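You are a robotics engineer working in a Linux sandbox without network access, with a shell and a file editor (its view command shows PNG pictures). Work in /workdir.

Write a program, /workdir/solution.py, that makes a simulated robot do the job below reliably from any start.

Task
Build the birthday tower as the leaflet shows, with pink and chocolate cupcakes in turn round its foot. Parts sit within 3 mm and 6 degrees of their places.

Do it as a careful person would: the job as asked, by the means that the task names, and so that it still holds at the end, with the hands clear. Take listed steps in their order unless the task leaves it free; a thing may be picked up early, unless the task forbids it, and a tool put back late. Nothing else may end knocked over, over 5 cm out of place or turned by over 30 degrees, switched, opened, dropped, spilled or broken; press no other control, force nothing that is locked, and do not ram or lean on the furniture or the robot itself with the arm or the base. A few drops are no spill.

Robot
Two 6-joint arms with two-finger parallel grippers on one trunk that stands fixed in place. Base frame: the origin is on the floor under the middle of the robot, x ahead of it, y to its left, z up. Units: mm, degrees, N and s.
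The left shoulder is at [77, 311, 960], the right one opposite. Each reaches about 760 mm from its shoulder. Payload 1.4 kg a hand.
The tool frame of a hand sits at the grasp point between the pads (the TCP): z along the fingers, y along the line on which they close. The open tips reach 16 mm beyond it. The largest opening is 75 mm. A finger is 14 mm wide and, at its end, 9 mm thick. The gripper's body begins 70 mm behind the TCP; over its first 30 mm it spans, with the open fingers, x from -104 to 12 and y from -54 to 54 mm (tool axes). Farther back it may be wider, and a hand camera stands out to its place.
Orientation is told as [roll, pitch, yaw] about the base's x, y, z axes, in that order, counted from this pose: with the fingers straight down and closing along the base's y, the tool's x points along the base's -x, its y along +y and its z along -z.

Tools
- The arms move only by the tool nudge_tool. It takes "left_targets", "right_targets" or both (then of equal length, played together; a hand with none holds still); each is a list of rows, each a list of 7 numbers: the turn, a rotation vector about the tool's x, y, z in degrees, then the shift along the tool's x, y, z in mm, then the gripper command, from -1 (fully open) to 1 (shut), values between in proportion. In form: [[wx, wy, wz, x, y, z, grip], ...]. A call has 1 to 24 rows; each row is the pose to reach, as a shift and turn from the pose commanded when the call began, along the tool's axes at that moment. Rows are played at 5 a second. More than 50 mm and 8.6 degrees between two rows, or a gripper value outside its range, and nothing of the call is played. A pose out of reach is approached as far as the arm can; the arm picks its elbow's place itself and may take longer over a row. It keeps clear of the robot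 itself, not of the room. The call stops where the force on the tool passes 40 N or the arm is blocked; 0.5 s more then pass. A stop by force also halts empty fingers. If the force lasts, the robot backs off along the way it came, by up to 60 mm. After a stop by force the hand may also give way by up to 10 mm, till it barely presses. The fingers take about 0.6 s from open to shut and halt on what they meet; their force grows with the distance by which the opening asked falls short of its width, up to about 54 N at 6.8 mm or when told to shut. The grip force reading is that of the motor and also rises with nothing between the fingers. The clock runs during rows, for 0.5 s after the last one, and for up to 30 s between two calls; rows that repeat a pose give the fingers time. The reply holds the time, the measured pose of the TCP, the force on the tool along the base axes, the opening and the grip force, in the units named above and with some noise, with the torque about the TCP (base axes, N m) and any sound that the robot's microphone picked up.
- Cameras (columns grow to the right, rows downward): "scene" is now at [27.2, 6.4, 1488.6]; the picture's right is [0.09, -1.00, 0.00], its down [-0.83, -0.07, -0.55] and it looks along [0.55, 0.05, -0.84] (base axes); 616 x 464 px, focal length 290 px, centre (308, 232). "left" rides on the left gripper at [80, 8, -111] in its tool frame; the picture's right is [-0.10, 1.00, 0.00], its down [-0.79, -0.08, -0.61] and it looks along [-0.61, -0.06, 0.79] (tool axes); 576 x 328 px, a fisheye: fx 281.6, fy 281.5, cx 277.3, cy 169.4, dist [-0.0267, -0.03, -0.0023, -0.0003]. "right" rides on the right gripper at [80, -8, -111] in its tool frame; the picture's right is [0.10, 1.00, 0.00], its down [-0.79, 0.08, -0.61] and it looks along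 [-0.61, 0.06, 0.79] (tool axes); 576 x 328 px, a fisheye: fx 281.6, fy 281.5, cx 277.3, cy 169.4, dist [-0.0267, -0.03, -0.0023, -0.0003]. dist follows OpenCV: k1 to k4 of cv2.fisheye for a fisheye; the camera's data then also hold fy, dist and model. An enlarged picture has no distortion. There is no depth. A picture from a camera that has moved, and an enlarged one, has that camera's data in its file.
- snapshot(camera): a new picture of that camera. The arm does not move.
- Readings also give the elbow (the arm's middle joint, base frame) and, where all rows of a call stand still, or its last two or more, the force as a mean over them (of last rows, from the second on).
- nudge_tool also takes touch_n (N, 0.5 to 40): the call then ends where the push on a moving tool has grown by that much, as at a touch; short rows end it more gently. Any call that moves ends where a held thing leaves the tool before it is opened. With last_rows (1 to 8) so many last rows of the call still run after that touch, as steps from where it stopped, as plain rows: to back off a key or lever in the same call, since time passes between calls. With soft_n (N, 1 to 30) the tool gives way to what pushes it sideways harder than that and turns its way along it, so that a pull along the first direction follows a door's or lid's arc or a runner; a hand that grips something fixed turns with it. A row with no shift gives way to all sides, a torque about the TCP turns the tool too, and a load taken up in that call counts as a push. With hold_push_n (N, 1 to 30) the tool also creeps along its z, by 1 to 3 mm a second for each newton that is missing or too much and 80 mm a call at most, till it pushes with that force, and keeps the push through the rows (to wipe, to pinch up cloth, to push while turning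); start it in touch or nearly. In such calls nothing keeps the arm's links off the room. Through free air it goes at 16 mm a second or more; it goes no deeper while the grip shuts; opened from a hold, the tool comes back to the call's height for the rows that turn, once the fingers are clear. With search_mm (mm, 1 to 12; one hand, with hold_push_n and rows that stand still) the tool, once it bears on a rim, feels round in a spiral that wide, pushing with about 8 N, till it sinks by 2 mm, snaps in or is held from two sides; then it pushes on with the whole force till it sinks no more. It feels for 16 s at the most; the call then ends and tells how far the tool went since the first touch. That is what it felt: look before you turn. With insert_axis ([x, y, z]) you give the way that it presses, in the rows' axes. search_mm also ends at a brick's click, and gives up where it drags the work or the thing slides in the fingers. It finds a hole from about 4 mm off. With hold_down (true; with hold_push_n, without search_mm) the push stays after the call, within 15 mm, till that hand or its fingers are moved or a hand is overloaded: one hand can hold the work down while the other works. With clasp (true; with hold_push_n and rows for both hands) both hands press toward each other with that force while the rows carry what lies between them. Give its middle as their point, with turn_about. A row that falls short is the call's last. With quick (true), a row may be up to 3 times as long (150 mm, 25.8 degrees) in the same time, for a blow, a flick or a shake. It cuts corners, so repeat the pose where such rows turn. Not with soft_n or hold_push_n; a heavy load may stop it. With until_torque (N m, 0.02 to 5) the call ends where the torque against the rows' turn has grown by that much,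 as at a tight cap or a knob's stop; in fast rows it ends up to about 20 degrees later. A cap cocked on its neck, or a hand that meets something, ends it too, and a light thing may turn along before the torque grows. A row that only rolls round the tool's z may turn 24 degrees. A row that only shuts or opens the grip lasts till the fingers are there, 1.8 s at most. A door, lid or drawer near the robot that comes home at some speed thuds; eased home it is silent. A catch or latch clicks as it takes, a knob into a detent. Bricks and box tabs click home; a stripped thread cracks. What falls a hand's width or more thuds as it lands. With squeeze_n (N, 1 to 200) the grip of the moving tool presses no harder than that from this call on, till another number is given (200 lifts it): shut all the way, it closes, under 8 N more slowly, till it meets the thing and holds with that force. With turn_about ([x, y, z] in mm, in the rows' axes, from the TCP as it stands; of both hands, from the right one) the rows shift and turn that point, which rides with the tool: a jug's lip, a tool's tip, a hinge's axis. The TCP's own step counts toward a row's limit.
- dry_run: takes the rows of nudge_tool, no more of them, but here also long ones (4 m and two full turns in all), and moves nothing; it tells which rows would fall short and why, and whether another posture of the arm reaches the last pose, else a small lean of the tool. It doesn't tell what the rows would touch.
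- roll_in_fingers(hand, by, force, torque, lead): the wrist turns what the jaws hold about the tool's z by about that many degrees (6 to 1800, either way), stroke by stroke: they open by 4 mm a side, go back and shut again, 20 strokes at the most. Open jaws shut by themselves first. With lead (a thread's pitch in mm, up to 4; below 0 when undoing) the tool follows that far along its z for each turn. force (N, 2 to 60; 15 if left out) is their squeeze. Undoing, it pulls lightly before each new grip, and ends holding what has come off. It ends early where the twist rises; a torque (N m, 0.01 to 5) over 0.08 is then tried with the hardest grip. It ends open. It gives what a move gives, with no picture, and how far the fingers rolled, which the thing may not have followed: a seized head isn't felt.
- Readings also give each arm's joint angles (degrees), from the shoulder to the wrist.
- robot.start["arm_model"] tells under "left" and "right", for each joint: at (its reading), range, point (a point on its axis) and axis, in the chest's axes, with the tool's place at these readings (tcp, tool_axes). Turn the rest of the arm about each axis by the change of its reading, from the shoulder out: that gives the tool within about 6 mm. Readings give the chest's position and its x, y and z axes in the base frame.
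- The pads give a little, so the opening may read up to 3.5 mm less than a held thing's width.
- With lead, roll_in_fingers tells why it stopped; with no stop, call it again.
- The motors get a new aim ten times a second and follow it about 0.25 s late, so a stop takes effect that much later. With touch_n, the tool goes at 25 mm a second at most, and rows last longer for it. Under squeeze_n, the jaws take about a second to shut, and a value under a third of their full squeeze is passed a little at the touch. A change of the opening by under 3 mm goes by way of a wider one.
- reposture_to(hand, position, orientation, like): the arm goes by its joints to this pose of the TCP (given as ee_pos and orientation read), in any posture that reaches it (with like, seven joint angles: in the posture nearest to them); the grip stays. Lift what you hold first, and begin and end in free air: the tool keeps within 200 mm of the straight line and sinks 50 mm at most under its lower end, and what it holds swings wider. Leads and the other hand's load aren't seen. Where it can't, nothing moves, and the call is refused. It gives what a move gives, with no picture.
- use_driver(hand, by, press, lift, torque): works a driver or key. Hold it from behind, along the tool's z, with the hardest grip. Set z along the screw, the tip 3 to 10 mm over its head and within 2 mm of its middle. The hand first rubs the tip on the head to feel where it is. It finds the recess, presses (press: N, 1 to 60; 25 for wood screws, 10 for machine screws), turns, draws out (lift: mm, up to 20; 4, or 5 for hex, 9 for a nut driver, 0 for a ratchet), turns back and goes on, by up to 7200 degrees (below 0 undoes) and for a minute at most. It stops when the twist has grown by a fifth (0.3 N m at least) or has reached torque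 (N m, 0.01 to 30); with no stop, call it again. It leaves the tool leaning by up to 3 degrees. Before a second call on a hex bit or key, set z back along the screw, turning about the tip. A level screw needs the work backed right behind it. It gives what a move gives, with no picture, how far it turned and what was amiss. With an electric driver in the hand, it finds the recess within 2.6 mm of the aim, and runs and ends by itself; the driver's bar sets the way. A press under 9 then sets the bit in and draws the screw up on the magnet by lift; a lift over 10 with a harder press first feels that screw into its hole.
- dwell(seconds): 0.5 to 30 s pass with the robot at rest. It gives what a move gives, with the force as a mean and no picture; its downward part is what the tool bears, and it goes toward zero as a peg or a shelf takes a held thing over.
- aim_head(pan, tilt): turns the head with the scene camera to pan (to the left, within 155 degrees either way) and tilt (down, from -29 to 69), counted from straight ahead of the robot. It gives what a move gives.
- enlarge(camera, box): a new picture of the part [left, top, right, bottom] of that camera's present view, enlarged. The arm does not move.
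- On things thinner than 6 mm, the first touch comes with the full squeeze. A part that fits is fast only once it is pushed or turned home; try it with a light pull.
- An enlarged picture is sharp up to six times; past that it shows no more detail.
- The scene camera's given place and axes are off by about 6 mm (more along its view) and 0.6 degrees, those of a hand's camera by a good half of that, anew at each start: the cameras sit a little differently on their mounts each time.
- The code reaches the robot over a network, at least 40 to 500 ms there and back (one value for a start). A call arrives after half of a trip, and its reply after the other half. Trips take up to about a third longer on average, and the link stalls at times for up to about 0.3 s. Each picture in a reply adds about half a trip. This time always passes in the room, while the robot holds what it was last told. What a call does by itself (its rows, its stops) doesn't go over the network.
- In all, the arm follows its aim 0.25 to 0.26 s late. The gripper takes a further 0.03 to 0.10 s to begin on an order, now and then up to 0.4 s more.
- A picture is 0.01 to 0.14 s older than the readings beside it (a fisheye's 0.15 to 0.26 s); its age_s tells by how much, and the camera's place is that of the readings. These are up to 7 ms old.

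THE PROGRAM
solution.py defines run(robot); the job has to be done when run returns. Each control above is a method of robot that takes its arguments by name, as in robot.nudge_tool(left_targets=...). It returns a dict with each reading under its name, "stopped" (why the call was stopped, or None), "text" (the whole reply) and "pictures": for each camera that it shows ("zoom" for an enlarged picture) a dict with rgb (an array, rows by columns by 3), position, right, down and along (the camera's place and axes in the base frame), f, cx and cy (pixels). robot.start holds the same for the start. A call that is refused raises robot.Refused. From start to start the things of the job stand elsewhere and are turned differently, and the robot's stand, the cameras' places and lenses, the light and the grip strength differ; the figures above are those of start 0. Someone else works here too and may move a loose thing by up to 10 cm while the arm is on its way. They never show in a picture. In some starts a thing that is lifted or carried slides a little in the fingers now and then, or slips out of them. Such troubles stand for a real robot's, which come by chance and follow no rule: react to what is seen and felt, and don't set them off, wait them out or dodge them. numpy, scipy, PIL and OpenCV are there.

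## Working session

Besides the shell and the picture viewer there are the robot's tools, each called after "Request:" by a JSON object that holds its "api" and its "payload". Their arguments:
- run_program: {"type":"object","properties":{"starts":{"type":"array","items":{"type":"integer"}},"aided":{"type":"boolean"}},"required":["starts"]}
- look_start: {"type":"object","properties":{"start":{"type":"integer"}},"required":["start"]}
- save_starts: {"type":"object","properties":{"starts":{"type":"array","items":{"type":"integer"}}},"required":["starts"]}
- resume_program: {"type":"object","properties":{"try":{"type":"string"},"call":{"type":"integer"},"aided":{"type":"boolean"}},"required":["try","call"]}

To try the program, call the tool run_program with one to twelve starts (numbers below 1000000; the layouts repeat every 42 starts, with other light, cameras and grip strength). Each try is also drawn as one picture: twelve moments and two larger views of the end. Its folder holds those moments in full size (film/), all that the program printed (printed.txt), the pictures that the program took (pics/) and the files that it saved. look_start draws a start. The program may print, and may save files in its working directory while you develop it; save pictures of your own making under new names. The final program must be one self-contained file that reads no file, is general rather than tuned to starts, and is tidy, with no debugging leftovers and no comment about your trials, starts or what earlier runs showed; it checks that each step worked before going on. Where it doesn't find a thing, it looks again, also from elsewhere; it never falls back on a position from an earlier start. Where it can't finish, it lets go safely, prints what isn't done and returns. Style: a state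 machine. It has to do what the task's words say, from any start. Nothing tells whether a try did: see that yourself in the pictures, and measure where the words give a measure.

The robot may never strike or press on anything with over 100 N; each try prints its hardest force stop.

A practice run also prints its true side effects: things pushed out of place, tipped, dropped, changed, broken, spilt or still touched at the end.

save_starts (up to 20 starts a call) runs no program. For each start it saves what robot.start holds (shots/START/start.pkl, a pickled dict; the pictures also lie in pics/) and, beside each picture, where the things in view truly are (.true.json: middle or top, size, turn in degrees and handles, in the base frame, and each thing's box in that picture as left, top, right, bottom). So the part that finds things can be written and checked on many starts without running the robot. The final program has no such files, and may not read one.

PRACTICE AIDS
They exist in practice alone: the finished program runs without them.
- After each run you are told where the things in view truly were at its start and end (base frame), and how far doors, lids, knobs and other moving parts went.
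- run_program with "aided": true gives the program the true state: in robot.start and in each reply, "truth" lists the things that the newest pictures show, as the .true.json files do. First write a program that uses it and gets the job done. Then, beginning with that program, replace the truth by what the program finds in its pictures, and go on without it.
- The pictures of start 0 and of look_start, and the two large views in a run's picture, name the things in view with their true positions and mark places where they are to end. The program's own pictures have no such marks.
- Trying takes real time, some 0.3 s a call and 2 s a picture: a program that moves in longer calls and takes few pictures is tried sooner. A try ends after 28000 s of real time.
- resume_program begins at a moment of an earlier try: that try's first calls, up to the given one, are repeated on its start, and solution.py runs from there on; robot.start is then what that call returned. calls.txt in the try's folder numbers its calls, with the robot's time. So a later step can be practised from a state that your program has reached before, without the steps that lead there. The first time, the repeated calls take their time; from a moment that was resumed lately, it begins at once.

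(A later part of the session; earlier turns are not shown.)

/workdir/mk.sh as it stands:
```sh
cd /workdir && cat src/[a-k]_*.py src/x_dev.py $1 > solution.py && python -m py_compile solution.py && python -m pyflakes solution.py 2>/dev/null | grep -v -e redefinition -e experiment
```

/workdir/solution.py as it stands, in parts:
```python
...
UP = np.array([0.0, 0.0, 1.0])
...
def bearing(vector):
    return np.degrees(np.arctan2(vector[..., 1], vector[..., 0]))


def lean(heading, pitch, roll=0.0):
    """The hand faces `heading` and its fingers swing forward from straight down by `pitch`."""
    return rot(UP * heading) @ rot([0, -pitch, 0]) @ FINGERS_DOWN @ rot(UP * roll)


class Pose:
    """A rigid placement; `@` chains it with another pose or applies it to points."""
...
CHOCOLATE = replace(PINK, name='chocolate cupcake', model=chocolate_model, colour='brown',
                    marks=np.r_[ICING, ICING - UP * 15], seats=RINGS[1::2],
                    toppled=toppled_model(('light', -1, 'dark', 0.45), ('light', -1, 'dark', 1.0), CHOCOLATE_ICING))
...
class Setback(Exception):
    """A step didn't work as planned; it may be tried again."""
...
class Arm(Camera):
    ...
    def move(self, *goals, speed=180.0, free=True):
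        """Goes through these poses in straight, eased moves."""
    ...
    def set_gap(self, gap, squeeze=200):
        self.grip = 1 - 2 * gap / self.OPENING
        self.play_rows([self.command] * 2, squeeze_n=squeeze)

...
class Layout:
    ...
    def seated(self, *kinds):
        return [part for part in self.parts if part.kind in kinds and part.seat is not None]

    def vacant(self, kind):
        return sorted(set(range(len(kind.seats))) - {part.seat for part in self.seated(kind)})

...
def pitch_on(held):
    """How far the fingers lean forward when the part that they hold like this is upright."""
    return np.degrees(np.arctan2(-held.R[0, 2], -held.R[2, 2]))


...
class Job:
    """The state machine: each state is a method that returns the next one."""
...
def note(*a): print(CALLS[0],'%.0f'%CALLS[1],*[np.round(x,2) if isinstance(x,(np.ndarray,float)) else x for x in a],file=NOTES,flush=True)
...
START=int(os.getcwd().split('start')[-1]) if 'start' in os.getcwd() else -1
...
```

```bash
cd /workdir; head -30 runs/070_start111/notes.txt | cut -c1-220
```

```text
0 0 /workdir/runs/070_start111 111
481 0 STATE survey
482 872 TEXT left hand out of reach, approached as far as the arm can: row 1 (row 1: joint 4 at its end (1 is at the shoulder); short by 20.0 mm and 3.0 degrees)
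482 872 TEXT stops so far: 1, the hardest at 40 N
482 872 trouble out of reach [-165.16  587.3    69.07   14.15   -6.29   16.48] 24 57.0 0.1
482 872 SETBACK the left arm was held up: out of reach
482 872 STATE recover
483 873 TEXT stops so far: 1, the hardest at 40 N
483 873 SETBACK the left arm cannot reach there
483 873 STATE survey
484 879 TEXT stops so far: 1, the hardest at 40 N
485 880 TEXT stops so far: 1, the hardest at 40 N
485 880 lagging [-0.3   0.24  1.13 -0.19  0.33 -0.03]
486 882 TEXT stops so far: 1, the hardest at 40 N
487 883 TEXT stops so far: 1, the hardest at 40 N
493 883 survey stand 0.88 [ -9.8    7.47   0.3    0.05   0.04 -19.04]
493 883 seated pillar 0.23 [-0.52  2.13 -0.05 -0.76 -0.23  0.  ]
493 883 seated pillar 0.12 [-0.42  1.91 -0.05 -0.12 -0.13 -0.  ]
493 883 seated pillar 0.11 [-0.37 -0.32 -0.05 -0.24 -0.16  0.  ]
493 883 seated pillar 0.03 [ 0.04  0.64  0.01 -0.17  0.01  0.  ]
493 883 seated pink cupcake 0.06 [-0.73 -2.35 -0.1   0.01 -0.    0.  ]
493 883 seated pink cupcake 0.1 [-0.58  0.6  -0.06  0.   -0.02  0.  ]
493 883 seated pink cupcake 0.06 [-1.   -1.88 -0.08  0.04 -0.02  0.  ]
493 883 seated pink cupcake 0.13 [-2.42  0.45 -0.19 -0.02 -0.    0.  ]
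493 883 seated chocolate cupcake 0.3 [-3.39 -0.31 -0.3   0.11 -0.14  0.  ]
493 883 seated chocolate cupcake 0.12 [-0.45 -2.51 -0.05  0.1  -0.    0.  ]
493 883 seated chocolate cupcake 0.11 [-1.93 -0.12 -0.18  0.02 -0.1  -0.  ]
493 883 fallen
493 883 survey pillar 4
493 883 survey cake 1 (0.88, [635.0, -290.0, 784.0])
```

View /workdir/runs/070_start111/film.png

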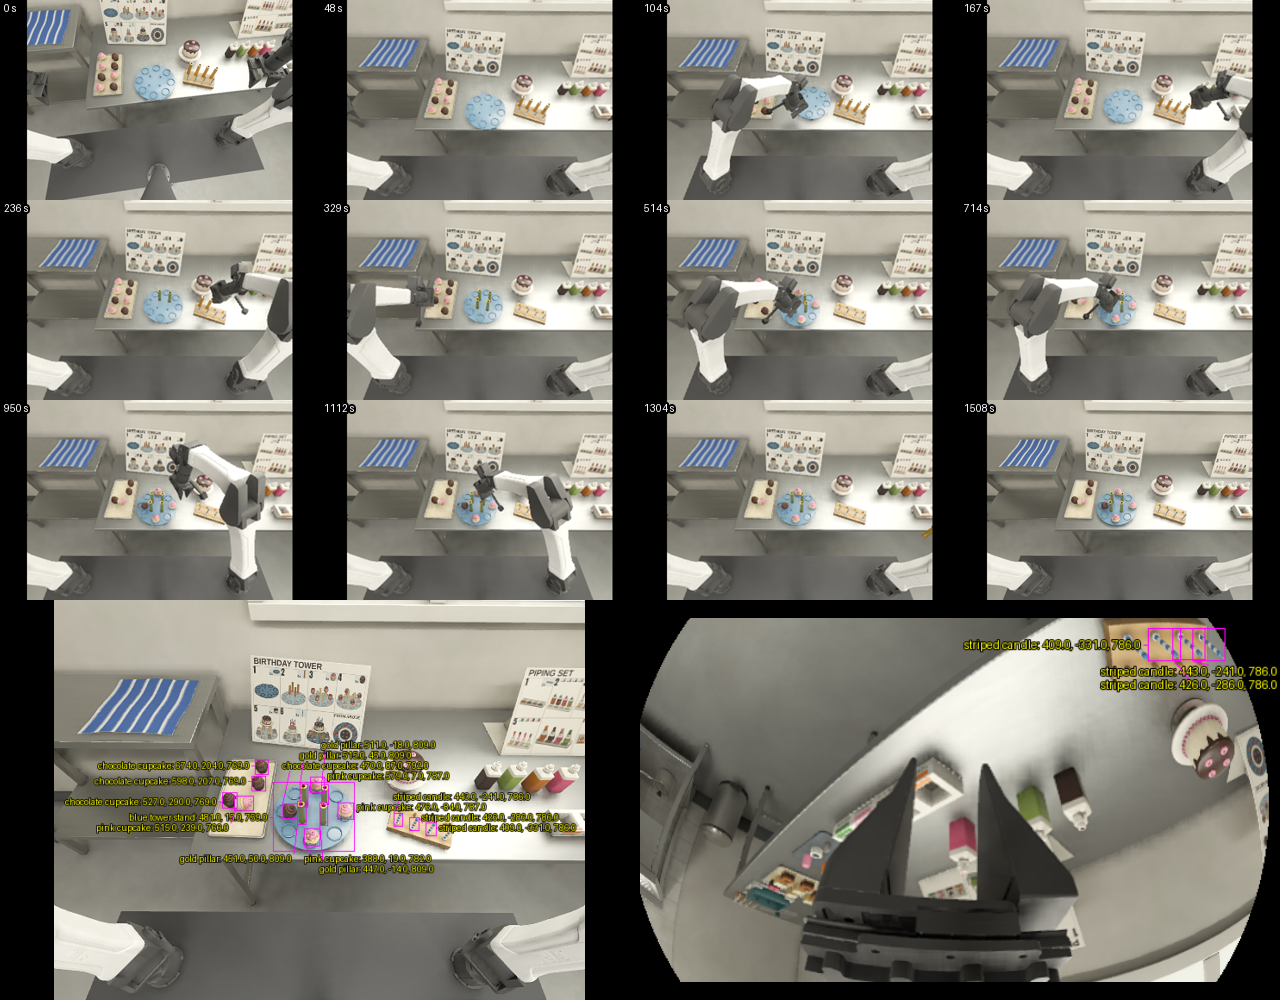

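```bash
cd /workdir; tail -2 runs/070_start111/notes.txt; grep -c "STATE survey" runs/070_start111/notes.txt; ls -la --time-style=full-iso runs/070_start111 | head -20; for r in runs/069_*; do echo $r $(tail -1 $r/notes.txt) $(stat -c %y $r/notes.txt | cut -c12-19); done; uptime; ps aux --sort=-%cpu | head -5
```

```text
698 1508 TEXT stops so far: 1, the hardest at 40 N
698 1508 real 1840.82 cpu 452.96
9
total 22624
drwxr-xr-x   4 agent agent     4096 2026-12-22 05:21:50.214821314 +0000 .
drwxr-xr-x 212 agent agent    12288 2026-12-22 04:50:30.818839584 +0000 ..
-rw-r--r--   1 agent agent    15116 1970-01-01 00:00:00.000000000 +0000 calls.txt
drwxr-xr-x   2 agent agent     4096 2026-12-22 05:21:50.114821315 +0000 film
-rw-r--r--   1 agent agent  1330148 1970-01-01 00:00:00.000000000 +0000 film.png
-rw-r--r--   1 agent agent    24340 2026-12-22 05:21:14.302821664 +0000 notes.txt
drwxr-xr-x   2 agent agent     4096 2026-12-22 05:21:10.118870718 +0000 pics
-rw-r--r--   1 agent agent      544 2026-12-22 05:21:14.178821665 +0000 printed.txt
-rw-r--r--   1 agent agent   117064 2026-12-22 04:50:30.831462576 +0000 solution.py
-rw-r--r--   1 agent agent  1280926 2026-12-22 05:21:14.230821664 +0000 states.pkl
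-rw-r--r--   1 agent agent 20360640 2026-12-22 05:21:14.298821664 +0000 views.pkl
runs/069_start100 625 1075 real 1636.31 cpu 158.57 04:37:15
runs/069_start104 568 1043 real 1571.91 cpu 135.67 04:37:00
runs/069_start105 623 1284 real 1867.17 cpu 149.82 04:39:51
runs/069_start108 643 1078 real 1711.36 cpu 163.06 04:37:15
runs/069_start111 615 1113 real 1786.26 cpu 184.53 04:38:30
runs/069_start85 562 1094 real 1608.38 cpu 140.99 04:36:46
runs/069_start88 538 935 real 1470.46 cpu 144.94 04:34:29
runs/069_start91 592 1090 real 1680.38 cpu 147.17 04:36:44
runs/069_start94 628 1182 real 1724.8 cpu 156.47 04:38:39
runs/069_start97 563 1014 real 1531.07 cpu 144.54 04:36:18
 05:22:31 up 12:50,  0 users,  load average: 0.23, 0.33, 0.36
USER       PID %CPU %MEM    VSZ   RSS TTY      STAT START   TIME COMMAND
agent    10754  5.0  0.0   5724  3044 ?        S    05:22   0:00 bash /dev/fd/3
root         1  0.9  0.3  70232 14828 ?        S<Ll Dec21   7:34 /process_api --firecracker-init --addr 0.0.0.0:2024 --max-ws-buffer-size 32768 --block-local-connections --log-vsock-port 5002 --control-vsock-port 5001 --listen-vsock-port 2024 --tcp-readiness-only --auth-required
root     10604  0.5  0.0      0     0 ?        I    05:03   0:06 [kdamond.0]
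```

```bash
cd /workdir; cat > tmp/xp3.py <<'EOF'

TOPPLE={86:{('pink',2):('tray',-62,0),('chocolate',4):('tray',55,25)},
        87:{('pink',4):('tray',55,-20),('chocolate',2):('seat',55,0)},
        89:{('pink',3):('seat',55,0),('chocolate',3):('tray',-65,20)},
        90:{('chocolate',1):('tray',55,0),('chocolate',4):('seat',55,0)},
        92:{('pink',1):('tray',55,15)},
        93:{('chocolate',4):('tray',-70,-20)}}.get(START,{})
def topple(self,where):
    k=self.part.kind.name.split()[0];key=(k,len(self.layout.seated(self.part.kind))+1)
    if TOPPLE.get(key,[0])[0]!=where:return
    _,tilt,twist=TOPPLE.pop(key);arm=self.arm;t=arm.pose;h=bearing(np.cross(t.R[:,1],UP));pitch=pitch_on(self.held)
    if pitch>0:h=bearing(t.R[:,2])
    goal=Pose(t.p+UP*(-10 if where=='tray' else 18),lean(h+twist,min(pitch+tilt,85)))
    note('TOPPLE',k,where,pitch,t.p)
    try:arm.move(goal,speed=40)
    except Setback as e:note('topple failed',e);return
    arm.set_gap(60);self.robot.dwell(seconds=0.5);arm.move(arm.pose+UP*30);self.held=None
    raise Setback('emulated slip')
_c3=Job.carry;_i3=Job.insert;_ch3=Job.choose
def carry(self):topple(self,'tray');return _c3(self)
def insert(self):topple(self,'seat');return _i3(self)
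def choose(self):
    if time.time()-T0>1750 and self.layout.vacant(CHOCOLATE) or time.time()-T0>2050:note('WATCHDOG');return None
    return _ch3(self)
Job.carry=carry;Job.insert=insert;Job.choose=choose
EOF
sh mk.sh tmp/xp3.py; python3 -m py_compile solution.py; mkdir -p old/071; cp src/*.py old/071/
```

```text
(no output)
```

Request:
{"api": "run_program", "payload": {"starts": [86,87,89,90,92,93,95,96,98,99]}}

```text
start 86: the program ran to its end; ended at 1163 s after 639 calls; force stops 0; side effects: none; picture: runs/071_start86/film.png
truly, at the start (base frame, mm): blue tower stand middle [477.0, 53.0, 759.0], turned -81.0 degrees; pink cupcake middle [386.0, 426.0, 769.0], turned -89.0 degrees; chocolate cupcake middle [359.0, 305.0, 769.0], turned -14.0 degrees; pink cupcake middle [453.0, 322.0, 769.0], turned 91.0 degrees; chocolate cupcake middle [457.0, 400.0, 769.0], turned 138.0 degrees; pink cupcake middle [532.0, 397.0, 769.0], turned -175.0 degrees; chocolate cupcake middle [526.0, 294.0, 769.0], turned -136.0 degrees; pink cupcake middle [608.0, 393.0, 769.0], turned -81.0 degrees; chocolate cupcake middle [605.0, 315.0, 769.0], turned -34.0 degrees; gold pillar middle [404.0, -154.0, 809.0], turned -85.0 degrees; striped candle middle [354.0, -158.0, 786.0], turned -85.0 degrees; gold pillar middle [408.0, -202.0, 809.0], turned -85.0 degrees; striped candle middle [358.0, -206.0, 786.0], turned -85.0 degrees; gold pillar middle [412.0, -250.0, 809.0], turned -85.0 degrees; striped candle middle [362.0, -254.0, 786.0], turned -85.0 degrees; gold pillar middle [416.0, -298.0, 809.0], turned -85.0 degrees
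truly, at the end (base frame, mm): blue tower stand middle [451.0, 39.0, 759.0], turned -140.0 degrees; pink cupcake middle [525.0, 103.0, 787.0], turned 169.0 degrees; chocolate cupcake middle [444.0, -61.0, 787.0], turned 31.0 degrees; pink cupcake middle [388.0, 113.0, 787.0], turned -20.0 degrees; chocolate cupcake middle [548.0, 30.0, 787.0], turned -54.0 degrees; pink cupcake middle [514.0, -35.0, 787.0], turned -72.0 degrees; chocolate cupcake middle [459.0, 138.0, 787.0], turned 128.0 degrees; pink cupcake middle [377.0, -26.0, 787.0], turned 10.0 degrees; chocolate cupcake middle [351.0, 47.0, 787.0], turned -51.0 degrees; gold pillar middle [406.0, 42.0, 809.0], turned -129.0 degrees; striped candle middle [480.0, 37.0, 948.0], turned -71.0 degrees; gold pillar middle [455.0, 83.0, 809.0], turned -167.0 degrees; striped candle middle [454.0, 68.0, 948.0], turned -59.0 degrees; gold pillar middle [448.0, -7.0, 809.0], turned -167.0 degrees; striped candle middle [422.0, 41.0, 948.0], turned -52.0 degrees; gold pillar middle [496.0, 35.0, 809.0], turned -168.0 degrees
Setback: the chocolate cupcake is not where it was.
Setback: emulated slip.
The tower is built.

start 87: the program ran to its end; ended at 1234 s after 553 calls; force stops 0; side effects: none; picture: runs/071_start87/film.png
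truly, at the start (base frame, mm): blue tower stand middle [496.0, -82.0, 759.0], turned 86.0 degrees; pink cupcake middle [378.0, 236.0, 769.0], turned 150.0 degrees; chocolate cupcake middle [410.0, 138.0, 769.0], turned 52.0 degrees; pink cupcake middle [486.0, 144.0, 769.0], turned 99.0 degrees; chocolate cupcake middle [480.0, 222.0, 769.0], turned 146.0 degrees; pink cupcake middle [555.0, 228.0, 769.0], turned -167.0 degrees; chocolate cupcake middle [563.0, 125.0, 769.0], turned -156.0 degrees; pink cupcake middle [639.0, 247.0, 769.0], turned -56.0 degrees; chocolate cupcake middle [641.0, 132.0, 769.0], turned -178.0 degrees; gold pillar middle [406.0, -294.0, 809.0], turned -94.0 degrees; striped candle middle [356.0, -291.0, 786.0], turned -94.0 degrees; gold pillar middle [403.0, -342.0, 809.0], turned -94.0 degrees; striped candle middle [353.0, -338.0, 786.0], turned -94.0 degrees; gold pillar middle [399.0, -390.0, 809.0], turned -94.0 degrees; striped candle middle [349.0, -386.0, 786.0], turned -94.0 degrees; gold pillar middle [396.0, -438.0, 809.0], turned -94.0 degrees
truly, at the end (base frame, mm): blue tower stand middle [440.0, -74.0, 759.0], turned 42.0 degrees; pink cupcake middle [376.0, 0.0, 787.0], turned 1.0 degrees; chocolate cupcake middle [433.0, -173.0, 787.0], turned 159.0 degrees; pink cupcake middle [512.0, -8.0, 787.0], turned 40.0 degrees; chocolate cupcake middle [342.0, -66.0, 787.0], turned 113.0 degrees; pink cupcake middle [365.0, -139.0, 787.0], turned -104.0 degrees; chocolate cupcake middle [563.0, 125.0, 769.0], turned -156.0 degrees; pink cupcake middle [504.0, -148.0, 787.0], turned 105.0 degrees; chocolate cupcake middle [641.0, 132.0, 769.0], turned -178.0 degrees; gold pillar middle [485.0, -76.0, 809.0], turned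 -53.0 degrees; striped candle middle [356.0, -291.0, 786.0], turned -94.0 degrees; gold pillar middle [437.0, -119.0, 809.0], turned -62.0 degrees; striped candle middle [353.0, -338.0, 786.0], turned -94.0 degrees; gold pillar middle [443.0, -28.0, 809.0], turned -53.0 degrees; striped candle middle [349.0, -386.0, 786.0], turned -94.0 degrees; gold pillar middle [395.0, -71.0, 809.0], turned -88.0 degrees
Setback: emulated slip.
Setback: emulated slip.
Not done: 2 of 4 (chocolate cupcake) not in place.
Not done: 1 of 1 (cake) not in place.
Not done: 4 of 4 (candle) not in place.

start 89: the program ran to its end; ended at 974 s after 551 calls; force stops 0; side effects: none; picture: runs/071_start89/film.png
truly, at the start (base frame, mm): blue tower stand middle [495.0, 41.0, 759.0], turned -85.0 degrees; pink cupcake middle [339.0, 331.0, 769.0], turned 0.0 degrees; chocolate cupcake middle [379.0, 263.0, 769.0], turned 59.0 degrees; pink cupcake middle [453.0, 280.0, 769.0], turned 106.0 degrees; chocolate cupcake middle [436.0, 356.0, 769.0], turned 153.0 degrees; pink cupcake middle [511.0, 372.0, 769.0], turned -160.0 degrees; chocolate cupcake middle [527.0, 296.0, 769.0], turned -113.0 degrees; pink cupcake middle [585.0, 388.0, 769.0], turned -66.0 degrees; chocolate cupcake middle [602.0, 312.0, 769.0], turned -19.0 degrees; gold pillar middle [428.0, -194.0, 809.0], turned -106.0 degrees; striped candle middle [380.0, -179.0, 786.0], turned -106.0 degrees; gold pillar middle [415.0, -240.0, 809.0], turned -106.0 degrees; striped candle middle [367.0, -226.0, 786.0], turned -106.0 degrees; gold pillar middle [401.0, -286.0, 809.0], turned -106.0 degrees; striped candle middle [353.0, -272.0, 786.0], turned -106.0 degrees; gold pillar middle [388.0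, -332.0, 809.0], turned -106.0 degrees
truly, at the end (base frame, mm): blue tower stand middle [453.0, 5.0, 759.0], turned -123.0 degrees; pink cupcake middle [507.0, 87.0, 787.0], turned -13.0 degrees; chocolate cupcake middle [475.0, -92.0, 787.0], turned 167.0 degrees; pink cupcake middle [372.0, 59.0, 787.0], turned 16.0 degrees; chocolate cupcake middle [550.0, 26.0, 787.0], turned -24.0 degrees; pink cupcake middle [536.0, -48.0, 787.0], turned -24.0 degrees; chocolate cupcake middle [432.0, 102.0, 787.0], turned 171.0 degrees; pink cupcake middle [401.0, -78.0, 787.0], turned 103.0 degrees; chocolate cupcake middle [356.0, -14.0, 787.0], turned -4.0 degrees; gold pillar middle [409.0, -5.0, 809.0], turned -126.0 degrees; striped candle middle [426.0, -1.0, 948.0], turned -85.0 degrees; gold pillar middle [444.0, 49.0, 809.0], turned -147.0 degrees; striped candle middle [461.0, -22.0, 948.0], turned -87.0 degrees; gold pillar middle [463.0, -39.0, 809.0], turned -156.0 degrees; striped candle middle [449.0, 33.0, 948.0], turned -73.0 degrees; gold pillar middle [498.0, 14.0, 809.0], turned -149.0 degrees
The tower is built.

start 90: the program ran to its end; ended at 1130 s after 586 calls; force stops 0; side effects: none; picture: runs/071_start90/film.png
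truly, at the start (base frame, mm): blue tower stand middle [531.0, 29.0, 759.0], turned 91.0 degrees; pink cupcake middle [380.0, 338.0, 769.0], turned 1.0 degrees; chocolate cupcake middle [382.0, 260.0, 769.0], turned 48.0 degrees; pink cupcake middle [458.0, 261.0, 769.0], turned 95.0 degrees; chocolate cupcake middle [456.0, 339.0, 769.0], turned 142.0 degrees; pink cupcake middle [532.0, 341.0, 769.0], turned -171.0 degrees; chocolate cupcake middle [534.0, 263.0, 769.0], turned -124.0 degrees; pink cupcake middle [608.0, 343.0, 769.0], turned -77.0 degrees; chocolate cupcake middle [629.0, 265.0, 769.0], turned -124.0 degrees; gold pillar middle [407.0, -229.0, 809.0], turned -96.0 degrees; striped candle middle [358.0, -224.0, 786.0], turned -96.0 degrees; gold pillar middle [403.0, -276.0, 809.0], turned -96.0 degrees; striped candle middle [353.0, -271.0, 786.0], turned -96.0 degrees; gold pillar middle [398.0, -324.0, 809.0], turned -96.0 degrees; striped candle middle [348.0, -319.0, 786.0], turned -96.0 degrees; gold pillar middle [393.0, -372.0, 809.0], turned -96.0 degrees
truly, at the end (base frame, mm): blue tower stand middle [424.0, -9.0, 759.0], turned -164.0 degrees; pink cupcake middle [450.0, -104.0, 787.0], turned 44.0 degrees; chocolate cupcake middle [474.0, 75.0, 787.0], turned -66.0 degrees; pink cupcake middle [331.0, -37.0, 787.0], turned -180.0 degrees; chocolate cupcake middle [509.0, -59.0, 787.0], turned -74.0 degrees; pink cupcake middle [520.0, 17.0, 787.0], turned 16.0 degrees; chocolate cupcake middle [375.0, -94.0, 787.0], turned -57.0 degrees; pink cupcake middle [399.0, 85.0, 787.0], turned 131.0 degrees; chocolate cupcake middle [338.0, 40.0, 787.0], turned -150.0 degrees; gold pillar middle [464.0, -31.0, 809.0], turned 24.0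 degrees; striped candle middle [412.0, -33.0, 948.0], turned -71.0 degrees; gold pillar middle [402.0, -49.0, 809.0], turned -1.0 degrees; striped candle middle [401.0, 5.0, 948.0], turned -63.0 degrees; gold pillar middle [446.0, 31.0, 809.0], turned -23.0 degrees; striped candle middle [450.0, -22.0, 948.0], turned -62.0 degrees; gold pillar middle [385.0, 12.0, 809.0], turned -7.0 degrees
The tower is built.

start 92: the program ran to its end; ended at 1204 s after 595 calls; force stops 0; side effects: none; picture: runs/071_start92/film.png
truly, at the start (base frame, mm): blue tower stand middle [629.0, -53.0, 759.0], turned -175.0 degrees; pink cupcake middle [454.0, 242.0, 769.0], turned 1.0 degrees; chocolate cupcake middle [441.0, 171.0, 769.0], turned 81.0 degrees; pink cupcake middle [532.0, 166.0, 769.0], turned 95.0 degrees; chocolate cupcake middle [530.0, 244.0, 769.0], turned 142.0 degrees; pink cupcake middle [606.0, 246.0, 769.0], turned -171.0 degrees; chocolate cupcake middle [608.0, 168.0, 769.0], turned -124.0 degrees; pink cupcake middle [692.0, 272.0, 769.0], turned 49.0 degrees; chocolate cupcake middle [684.0, 170.0, 769.0], turned -30.0 degrees; gold pillar middle [490.0, -246.0, 809.0], turned -86.0 degrees; striped candle middle [440.0, -250.0, 786.0], turned -86.0 degrees; gold pillar middle [493.0, -294.0, 809.0], turned -86.0 degrees; striped candle middle [443.0, -298.0, 786.0], turned -86.0 degrees; gold pillar middle [496.0, -342.0, 809.0], turned -86.0 degrees; striped candle middle [446.0, -345.0, 786.0], turned -86.0 degrees; gold pillar middle [499.0, -390.0, 809.0], turned -86.0 degrees
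truly, at the end (base frame, mm): blue tower stand middle [528.0, -71.0, 759.0], turned -144.0 degrees; pink cupcake middle [448.0, -129.0, 787.0], turned -15.0 degrees; chocolate cupcake middle [623.0, -87.0, 787.0], turned -86.0 degrees; pink cupcake middle [472.0, 7.0, 787.0], turned 113.0 degrees; chocolate cupcake middle [512.0, -167.0, 787.0], turned -131.0 degrees; pink cupcake middle [587.0, -151.0, 787.0], turned -21.0 degrees; chocolate cupcake middle [431.0, -57.0, 787.0], turned -122.0 degrees; pink cupcake middle [609.0, -14.0, 787.0], turned -138.0 degrees; chocolate cupcake middle [542.0, 24.0, 787.0], turned -81.0 degrees; gold pillar middle [535.0, -26.0, 809.0], turned -11.0 degrees; striped candle middle [533.0, -42.0, 948.0], turned -67.0 degrees; gold pillar middle [573.0, -78.0, 809.0], turned 13.0 degrees; striped candle middle [557.0, -75.0, 948.0], turned -61.0 degrees; gold pillar middle [483.0, -64.0, 809.0], turned 25.0 degrees; striped candle middle [525.0, -98.0, 948.0], turned -53.0 degrees; gold pillar middle [522.0, -116.0, 809.0], turned -19.0 degrees
The tower is built.

start 93: the program ran to its end; ended at 1197 s after 684 calls; force stops 0; side effects: none; picture: runs/071_start93/film.png
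truly, at the start (base frame, mm): blue tower stand middle [563.0, -50.0, 759.0], turned 8.0 degrees; pink cupcake middle [455.0, 315.0, 769.0], turned 79.0 degrees; chocolate cupcake middle [450.0, 226.0, 769.0], turned -31.0 degrees; pink cupcake middle [537.0, 208.0, 769.0], turned 86.0 degrees; chocolate cupcake middle [543.0, 305.0, 769.0], turned 78.0 degrees; pink cupcake middle [623.0, 298.0, 769.0], turned 82.0 degrees; chocolate cupcake middle [612.0, 198.0, 769.0], turned -133.0 degrees; pink cupcake middle [699.0, 264.0, 769.0], turned -86.0 degrees; chocolate cupcake middle [688.0, 187.0, 769.0], turned -39.0 degrees; gold pillar middle [499.0, -249.0, 809.0], turned -78.0 degrees; striped candle middle [450.0, -260.0, 786.0], turned -78.0 degrees; gold pillar middle [509.0, -296.0, 809.0], turned -78.0 degrees; striped candle middle [460.0, -307.0, 786.0], turned -78.0 degrees; gold pillar middle [519.0, -343.0, 809.0], turned -78.0 degrees; striped candle middle [470.0, -354.0, 786.0], turned -78.0 degrees; gold pillar middle [529.0, -390.0, 809.0], turned -78.0 degrees
truly, at the end (base frame, mm): blue tower stand middle [541.0, -35.0, 759.0], turned 40.0 degrees; pink cupcake middle [468.0, -98.0, 787.0], turned 103.0 degrees; chocolate cupcake middle [639.0, -45.0, 787.0], turned 154.0 degrees; pink cupcake middle [479.0, 39.0, 787.0], turned 107.0 degrees; chocolate cupcake middle [532.0, -134.0, 787.0], turned 165.0 degrees; pink cupcake middle [605.0, -111.0, 787.0], turned -143.0 degrees; chocolate cupcake middle [443.0, -25.0, 787.0], turned -128.0 degrees; pink cupcake middle [618.0, 27.0, 787.0], turned 72.0 degrees; chocolate cupcake middle [548.0, 64.0, 787.0], turned -101.0 degrees; gold pillar middle [546.0, 10.0, 809.0], turned -2.0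 degrees; striped candle middle [571.0, -37.0, 948.0], turned -58.0 degrees; gold pillar middle [587.0, -38.0, 809.0], turned 15.0 degrees; striped candle middle [545.0, -6.0, 948.0], turned -46.0 degrees; gold pillar middle [497.0, -31.0, 809.0], turned 37.0 degrees; striped candle middle [540.0, -63.0, 948.0], turned -46.0 degrees; gold pillar middle [538.0, -80.0, 809.0], turned -4.0 degrees
The chocolate cupcake does not sit in its place and is gripped again.
The tower is built.

start 95: the program ran to its end; ended at 1061 s after 580 calls; force stops 0; side effects: none; picture: runs/071_start95/film.png
truly, at the start (base frame, mm): blue tower stand middle [493.0, 18.0, 759.0], turned -96.0 degrees; pink cupcake middle [413.0, 308.0, 769.0], turned 0.0 degrees; chocolate cupcake middle [427.0, 237.0, 769.0], turned -90.0 degrees; pink cupcake middle [489.0, 229.0, 769.0], turned 94.0 degrees; chocolate cupcake middle [489.0, 307.0, 769.0], turned 141.0 degrees; pink cupcake middle [565.0, 307.0, 769.0], turned -172.0 degrees; chocolate cupcake middle [565.0, 229.0, 769.0], turned -125.0 degrees; pink cupcake middle [641.0, 306.0, 769.0], turned -78.0 degrees; chocolate cupcake middle [641.0, 228.0, 769.0], turned -31.0 degrees; gold pillar middle [471.0, -228.0, 809.0], turned -98.0 degrees; striped candle middle [421.0, -221.0, 786.0], turned -98.0 degrees; gold pillar middle [464.0, -275.0, 809.0], turned -98.0 degrees; striped candle middle [415.0, -268.0, 786.0], turned -98.0 degrees; gold pillar middle [458.0, -323.0, 809.0], turned -98.0 degrees; striped candle middle [408.0, -316.0, 786.0], turned -98.0 degrees; gold pillar middle [451.0, -370.0, 809.0], turned -98.0 degrees
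truly, at the end (base frame, mm): blue tower stand middle [497.0, 15.0, 759.0], turned -140.0 degrees; pink cupcake middle [432.0, 89.0, 787.0], turned -66.0 degrees; chocolate cupcake middle [490.0, -85.0, 787.0], turned 11.0 degrees; pink cupcake middle [572.0, 78.0, 787.0], turned -145.0 degrees; pink cupcake middle [560.0, -59.0, 787.0], turned 74.0 degrees; chocolate cupcake middle [504.0, 113.0, 787.0], turned 151.0 degrees; pink cupcake middle [423.0, -50.0, 787.0], turned 4.0 degrees; chocolate cupcake middle [399.0, 24.0, 787.0], turned -40.0 degrees; gold pillar middle [452.0, 18.0, 809.0], turned -119.0 degrees; striped candle middle [469.0, 17.0, 948.0], turned -78.0 degrees; gold pillar middle [501.0, 59.0, 809.0], turned -147.0 degrees; striped candle middle [495.0, -13.0, 948.0], turned -69.0 degrees; gold pillar middle [494.0, -31.0, 809.0], turned -155.0 degrees; striped candle middle [499.0, 44.0, 948.0], turned -65.0 degrees; gold pillar middle [542.0, 11.0, 809.0], turned -141.0 degrees; striped candle middle [525.0, 13.0, 948.0], turned -52.0 degrees
The tower is built.

start 96: the program ran to its end; ended at 1238 s after 551 calls; force stops 0; side effects: tw cupcake3 broken; picture: runs/071_start96/film.png
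truly, at the start (base frame, mm): blue tower stand middle [515.0, 13.0, 759.0], turned -93.0 degrees; pink cupcake middle [401.0, 309.0, 769.0], turned -20.0 degrees; chocolate cupcake middle [414.0, 220.0, 769.0], turned 46.0 degrees; pink cupcake middle [490.0, 218.0, 769.0], turned 93.0 degrees; chocolate cupcake middle [492.0, 296.0, 769.0], turned 140.0 degrees; pink cupcake middle [568.0, 309.0, 769.0], turned -97.0 degrees; chocolate cupcake middle [563.0, 192.0, 769.0], turned -164.0 degrees; pink cupcake middle [644.0, 293.0, 769.0], turned -79.0 degrees; chocolate cupcake middle [642.0, 215.0, 769.0], turned -32.0 degrees; gold pillar middle [497.0, -224.0, 809.0], turned -116.0 degrees; striped candle middle [452.0, -202.0, 786.0], turned -116.0 degrees; gold pillar middle [476.0, -267.0, 809.0], turned -116.0 degrees; striped candle middle [431.0, -246.0, 786.0], turned -116.0 degrees; gold pillar middle [456.0, -310.0, 809.0], turned -116.0 degrees; striped candle middle [411.0, -289.0, 786.0], turned -116.0 degrees; gold pillar middle [435.0, -354.0, 809.0], turned -116.0 degrees
truly, at the end (base frame, mm): blue tower stand middle [469.0, -5.0, 759.0], turned -41.0 degrees; pink cupcake middle [404.0, -78.0, 787.0], turned -93.0 degrees; chocolate cupcake middle [568.0, -2.0, 787.0], turned -119.0 degrees; pink cupcake middle [395.0, 60.0, 787.0], turned -176.0 degrees; chocolate cupcake middle [476.0, -105.0, 787.0], turned -115.0 degrees; pink cupcake middle [544.0, -72.0, 787.0], turned 53.0 degrees; chocolate cupcake middle [371.0, -11.0, 787.0], turned -150.0 degrees; pink cupcake middle [536.0, 66.0, 787.0], turned 134.0 degrees; chocolate cupcake middle [642.0, 215.0, 769.0], turned -32.0 degrees; gold pillar middle [472.0, -50.0, 809.0],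 turned -46.0 degrees; striped candle middle [452.0, -202.0, 786.0], turned -116.0 degrees; gold pillar middle [424.0, -8.0, 809.0], turned -58.0 degrees; striped candle middle [431.0, -246.0, 786.0], turned -116.0 degrees; gold pillar middle [514.0, -2.0, 809.0], turned -68.0 degrees; striped candle middle [410.0, -289.0, 786.0], turned -116.0 degrees; gold pillar middle [467.0, 40.0, 809.0], turned -47.0 degrees
Setback: the pink cupcake slipped out.
Setback: the pink cupcake slipped out.
Setback: the chocolate cupcake slipped out.
Not done: 1 of 4 (chocolate cupcake) not in place.
Not done: 1 of 1 (cake) not in place.
Not done: 4 of 4 (candle) not in place.

start 98: the program ran to its end; ended at 1300 s after 601 calls; force stops 0; side effects: none; picture: runs/071_start98/film.png
truly, at the start (base frame, mm): blue tower stand middle [524.0, 103.0, 759.0], turned -88.0 degrees; pink cupcake middle [423.0, 407.0, 769.0], turned 8.0 degrees; chocolate cupcake middle [434.0, 330.0, 769.0], turned 55.0 degrees; pink cupcake middle [509.0, 341.0, 769.0], turned 102.0 degrees; chocolate cupcake middle [498.0, 418.0, 769.0], turned 149.0 degrees; pink cupcake middle [574.0, 429.0, 769.0], turned -164.0 degrees; chocolate cupcake middle [585.0, 352.0, 769.0], turned -117.0 degrees; pink cupcake middle [649.0, 440.0, 769.0], turned -70.0 degrees; chocolate cupcake middle [663.0, 349.0, 769.0], turned 64.0 degrees; gold pillar middle [469.0, -147.0, 809.0], turned -95.0 degrees; striped candle middle [419.0, -143.0, 786.0], turned -95.0 degrees; gold pillar middle [465.0, -195.0, 809.0], turned -95.0 degrees; striped candle middle [415.0, -191.0, 786.0], turned -95.0 degrees; gold pillar middle [461.0, -243.0, 809.0], turned -95.0 degrees; striped candle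 middle [412.0, -238.0, 786.0], turned -95.0 degrees; gold pillar middle [457.0, -290.0, 809.0], turned -95.0 degrees
truly, at the end (base frame, mm): blue tower stand middle [501.0, 24.0, 759.0], turned -36.0 degrees; pink cupcake middle [442.0, -55.0, 787.0], turned -70.0 degrees; pink cupcake middle [424.0, 82.0, 787.0], turned 179.0 degrees; chocolate cupcake middle [515.0, -73.0, 787.0], turned -132.0 degrees; pink cupcake middle [579.0, -35.0, 787.0], turned -35.0 degrees; chocolate cupcake middle [404.0, 11.0, 787.0], turned -115.0 degrees; pink cupcake middle [560.0, 102.0, 787.0], turned 77.0 degrees; chocolate cupcake middle [486.0, 121.0, 787.0], turned -13.0 degrees; gold pillar middle [508.0, -20.0, 809.0], turned -33.0 degrees; striped candle middle [474.0, 21.0, 948.0], turned -82.0 degrees; gold pillar middle [456.0, 18.0, 809.0], turned -37.0 degrees; striped candle middle [507.0, -4.0, 948.0], turned -78.0 degrees; gold pillar middle [546.0, 31.0, 809.0], turned -29.0 degrees; striped candle middle [498.0, 53.0, 948.0], turned -65.0 degrees; gold pillar middle [494.0, 69.0, 809.0], turned -18.0 degrees; striped candle middle [530.0, 29.0, 948.0], turned -59.0 degrees
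The tower is built.

start 99: the program ran to its end; ended at 1042 s after 560 calls; force stops 0; side effects: none; picture: runs/071_start99/film.png
truly, at the start (base frame, mm): blue tower stand middle [529.0, 12.0, 759.0], turned -11.0 degrees; pink cupcake middle [407.0, 345.0, 769.0], turned 1.0 degrees; chocolate cupcake middle [385.0, 270.0, 769.0], turned 68.0 degrees; pink cupcake middle [484.0, 268.0, 769.0], turned 95.0 degrees; chocolate cupcake middle [483.0, 346.0, 769.0], turned 142.0 degrees; pink cupcake middle [559.0, 347.0, 769.0], turned -171.0 degrees; chocolate cupcake middle [560.0, 269.0, 769.0], turned -124.0 degrees; pink cupcake middle [635.0, 349.0, 769.0], turned -77.0 degrees; chocolate cupcake middle [636.0, 271.0, 769.0], turned -30.0 degrees; gold pillar middle [375.0, -217.0, 809.0], turned -91.0 degrees; striped candle middle [325.0, -217.0, 786.0], turned -91.0 degrees; gold pillar middle [374.0, -265.0, 809.0], turned -91.0 degrees; striped candle middle [324.0, -265.0, 786.0], turned -91.0 degrees; gold pillar middle [374.0, -313.0, 809.0], turned -91.0 degrees; striped candle middle [324.0, -313.0, 786.0], turned -91.0 degrees; gold pillar middle [373.0, -361.0, 809.0], turned -91.0 degrees
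truly, at the end (base frame, mm): blue tower stand middle [434.0, -19.0, 759.0], turned 45.0 degrees; pink cupcake middle [365.0, -88.0, 787.0], turned 29.0 degrees; chocolate cupcake middle [531.0, -21.0, 787.0], turned -126.0 degrees; pink cupcake middle [365.0, 51.0, 787.0], turned -171.0 degrees; chocolate cupcake middle [432.0, -118.0, 787.0], turned -132.0 degrees; pink cupcake middle [504.0, -89.0, 787.0], turned -15.0 degrees; chocolate cupcake middle [335.0, -17.0, 787.0], turned -119.0 degrees; pink cupcake middle [504.0, 48.0, 787.0], turned 69.0 degrees; chocolate cupcake middle [434.0, 80.0, 787.0], turned -110.0 degrees; gold pillar middle [434.0, -64.0, 809.0], turned -15.0 degrees; striped candle middle [463.0, -18.0, 948.0], turned -72.0 degrees; gold pillar middle [388.0, -19.0, 809.0], turned -55.0 degrees; striped candle middle [435.0, -46.0, 948.0], turned -74.0 degrees; gold pillar middle [479.0, -18.0, 809.0], turned -57.0 degrees; striped candle middle [407.0, -18.0, 948.0], turned -45.0 degrees; gold pillar middle [434.0, 27.0, 809.0], turned -60.0 degrees
Setback: another cupcake has been put beside it.
The tower is built.
```

```bash
cd /workdir; for r in runs/071_*; do echo "== $r $(tail -1 $r/notes.txt)"; grep -E "TOPPLE|topple|study|WATCHDOG|SETBACK|put back|fallen" $r/notes.txt | cut -c1-260; done
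```

```text
== runs/071_start86 639 1162 real 1883.26 cpu 259.31
175 323 TOPPLE pink tray 34.5 [449.06 323.43 826.65]
175 323 topple failed the left arm cannot reach there
299 541 SETBACK the chocolate cupcake is not where it was
435 786 TOPPLE chocolate tray 24.43 [598.72 315.66 824.6 ]
441 795 SETBACK emulated slip
453 806 fallen (0.69, 0.69, [611.0, 301.0, 744.0], 0) (1.0, 1.0, [627.0, 311.0, 759.0], 73) (0.52, 0.52, [556.0, -451.0, 780.0], 134)
453 806 STATE study
456 841 study (0.93, [605.0, 297.0, 768.0], 76, -144)
472 875 put back [361.35 307.74 770.18] 8.0
487 893 fallen (0.93, 0.93, [363.0, 307.0, 744.0], 0) (0.9, 0.9, [349.0, 294.0, 776.0], 116) (0.58, 0.58, [558.0, -489.0, 758.0], 78)
== runs/071_start87 553 1234 real 1806.28 cpu 278.44
277 571 TOPPLE pink tray 34.67 [636.59 241.61 824.76]
283 582 SETBACK emulated slip
296 597 fallen (0.73, 0.73, [646.0, 247.0, 762.0], 77)
296 597 STATE study
299 622 study (0.91, [624.0, 258.0, 766.0], 109, 139)
312 651 put back [375.12 229.   775.87] 8.0
330 679 fallen (0.81, 0.81, [392.0, 240.0, 744.0], 0) (0.83, 0.83, [378.0, 233.0, 785.0], 135)
435 918 TOPPLE chocolate seat 24.64 [339.49 -69.43 805.27]
440 927 SETBACK emulated slip
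451 940 fallen (0.91, 0.91, [564.0, 121.0, 744.0], 0) (0.91, 0.91, [642.0, 128.0, 744.0], 0) (0.53, 0.53, [333.0, -69.0, 762.0], 0) (1.0, 1.0, [356.0, -70.0, 777.0], 74) (0.91, 0.91, [583.0, 125.0, 758.0], 73) (0.87, 0.87, [658.0, 123.0, 783.0], 131) (0.55, 0.
451 940 STATE study
454 979 study (0.66, [337.0, -59.0, 787.0], 0, 36) (0.72, [332.0, -64.0, 785.0], 74, -175)
472 1018 put back [376.66 234.31 769.66] 6.88
488 1042 fallen (0.93, 0.93, [642.0, 128.0, 744.0], 0) (0.91, 0.91, [564.0, 121.0, 744.0], 0) (0.6, 0.6, [386.0, 238.0, 744.0], 0) (0.96, 0.96, [400.0, 235.0, 760.0], 75) (0.91, 0.91, [583.0, 125.0, 759.0], 73) (0.86, 0.86, [660.0, 132.0, 761.0], 77) (0.56, 0.
488 1042 STATE study
490 1080 study (0.55, [371.0, 249.0, 771.0], 0, -53) (0.94, [375.0, 239.0, 767.0], 74, 170)
503 1111 put back [379.61 232.74 771.97] 8.0
523 1142 fallen (0.97, 0.97, [384.0, 232.0, 744.0], 0) (0.95, 0.95, [642.0, 128.0, 744.0], 0) (0.93, 0.93, [564.0, 121.0, 744.0], 0) (0.91, 0.91, [583.0, 125.0, 759.0], 73) (0.87, 0.87, [658.0, 123.0, 783.0], 131) (0.8, 0.8, [368.0, 222.0, 783.0], 130) (0.54, 
550 1222 WATCHDOG
== runs/071_start89 551 973 real 1587.41 cpu 178.58
239 438 TOPPLE pink seat 34.54 [344.76  42.13 803.94]
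239 438 topple failed the left arm cannot reach there
395 715 TOPPLE chocolate tray 24.99 [520.49 298.81 827.59]
395 715 topple failed the left arm cannot reach there
== runs/071_start90 586 1127 real 1744.54 cpu 188.62
338 668 TOPPLE chocolate tray 24.8 [387.64 258.83 828.95]
338 668 topple failed the left arm cannot reach there
451 893 TOPPLE chocolate seat 29.7 [345.45  38.87 806.9 ]
451 893 topple failed the left arm cannot reach there
== runs/071_start92 595 1200 real 1786.85 cpu 170.85
166 359 TOPPLE pink tray 35.06 [445.15 241.08 830.11]
166 359 topple failed the left arm cannot reach there
== runs/071_start93 684 1197 real 1921.4 cpu 214.63
453 804 TOPPLE chocolate tray 44.48 [684.44 191.62 822.22]
453 804 topple failed the left arm cannot reach there
501 879 put back [460.14 317.2  770.64] 8.0
519 903 fallen (0.66, 0.66, [455.0, 319.0, 744.0], 0) (0.86, 0.86, [470.0, 329.0, 761.0], 76) (0.52, 0.52, [663.0, -582.0, 780.0], 132)
519 903 STATE study
521 934 study (0.67, [453.0, 313.0, 770.0], 0, 41) (0.74, [454.0, 314.0, 770.0], 79, -50)
== runs/071_start95 580 1060 real 1691.38 cpu 178.15
== runs/071_start96 551 1238 real 1792.27 cpu 226.25
282 610 SETBACK the pink cupcake slipped out
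300 635 fallen (0.7, 0.7, [634.0, 300.0, 744.0], 0) (0.67, 0.67, [628.0, 290.0, 784.0], 131)
322 709 SETBACK the pink cupcake slipped out
340 734 fallen (0.71, 0.71, [631.0, 300.0, 745.0], 0) (0.76, 0.76, [618.0, 300.0, 783.0], 130)
456 1022 SETBACK the chocolate cupcake slipped out
475 1049 fallen (0.98, 0.98, [636.0, 216.0, 744.0], 0) (0.97, 0.97, [534.0, 244.0, 745.0], 0) (0.93, 0.93, [560.0, 191.0, 744.0], 0) (0.94, 0.94, [541.0, 184.0, 774.0], 108) (0.93, 0.93, [551.0, 251.0, 757.0], 70) (0.91, 0.91, [653.0, 223.0, 763.0], 79) (0.56,
548 1227 WATCHDOG
== runs/071_start98 601 1295 real 1826.26 cpu 179.95
== runs/071_start99 560 1041 real 1681.48 cpu 192.69
163 320 SETBACK another cupcake has been put beside it
```

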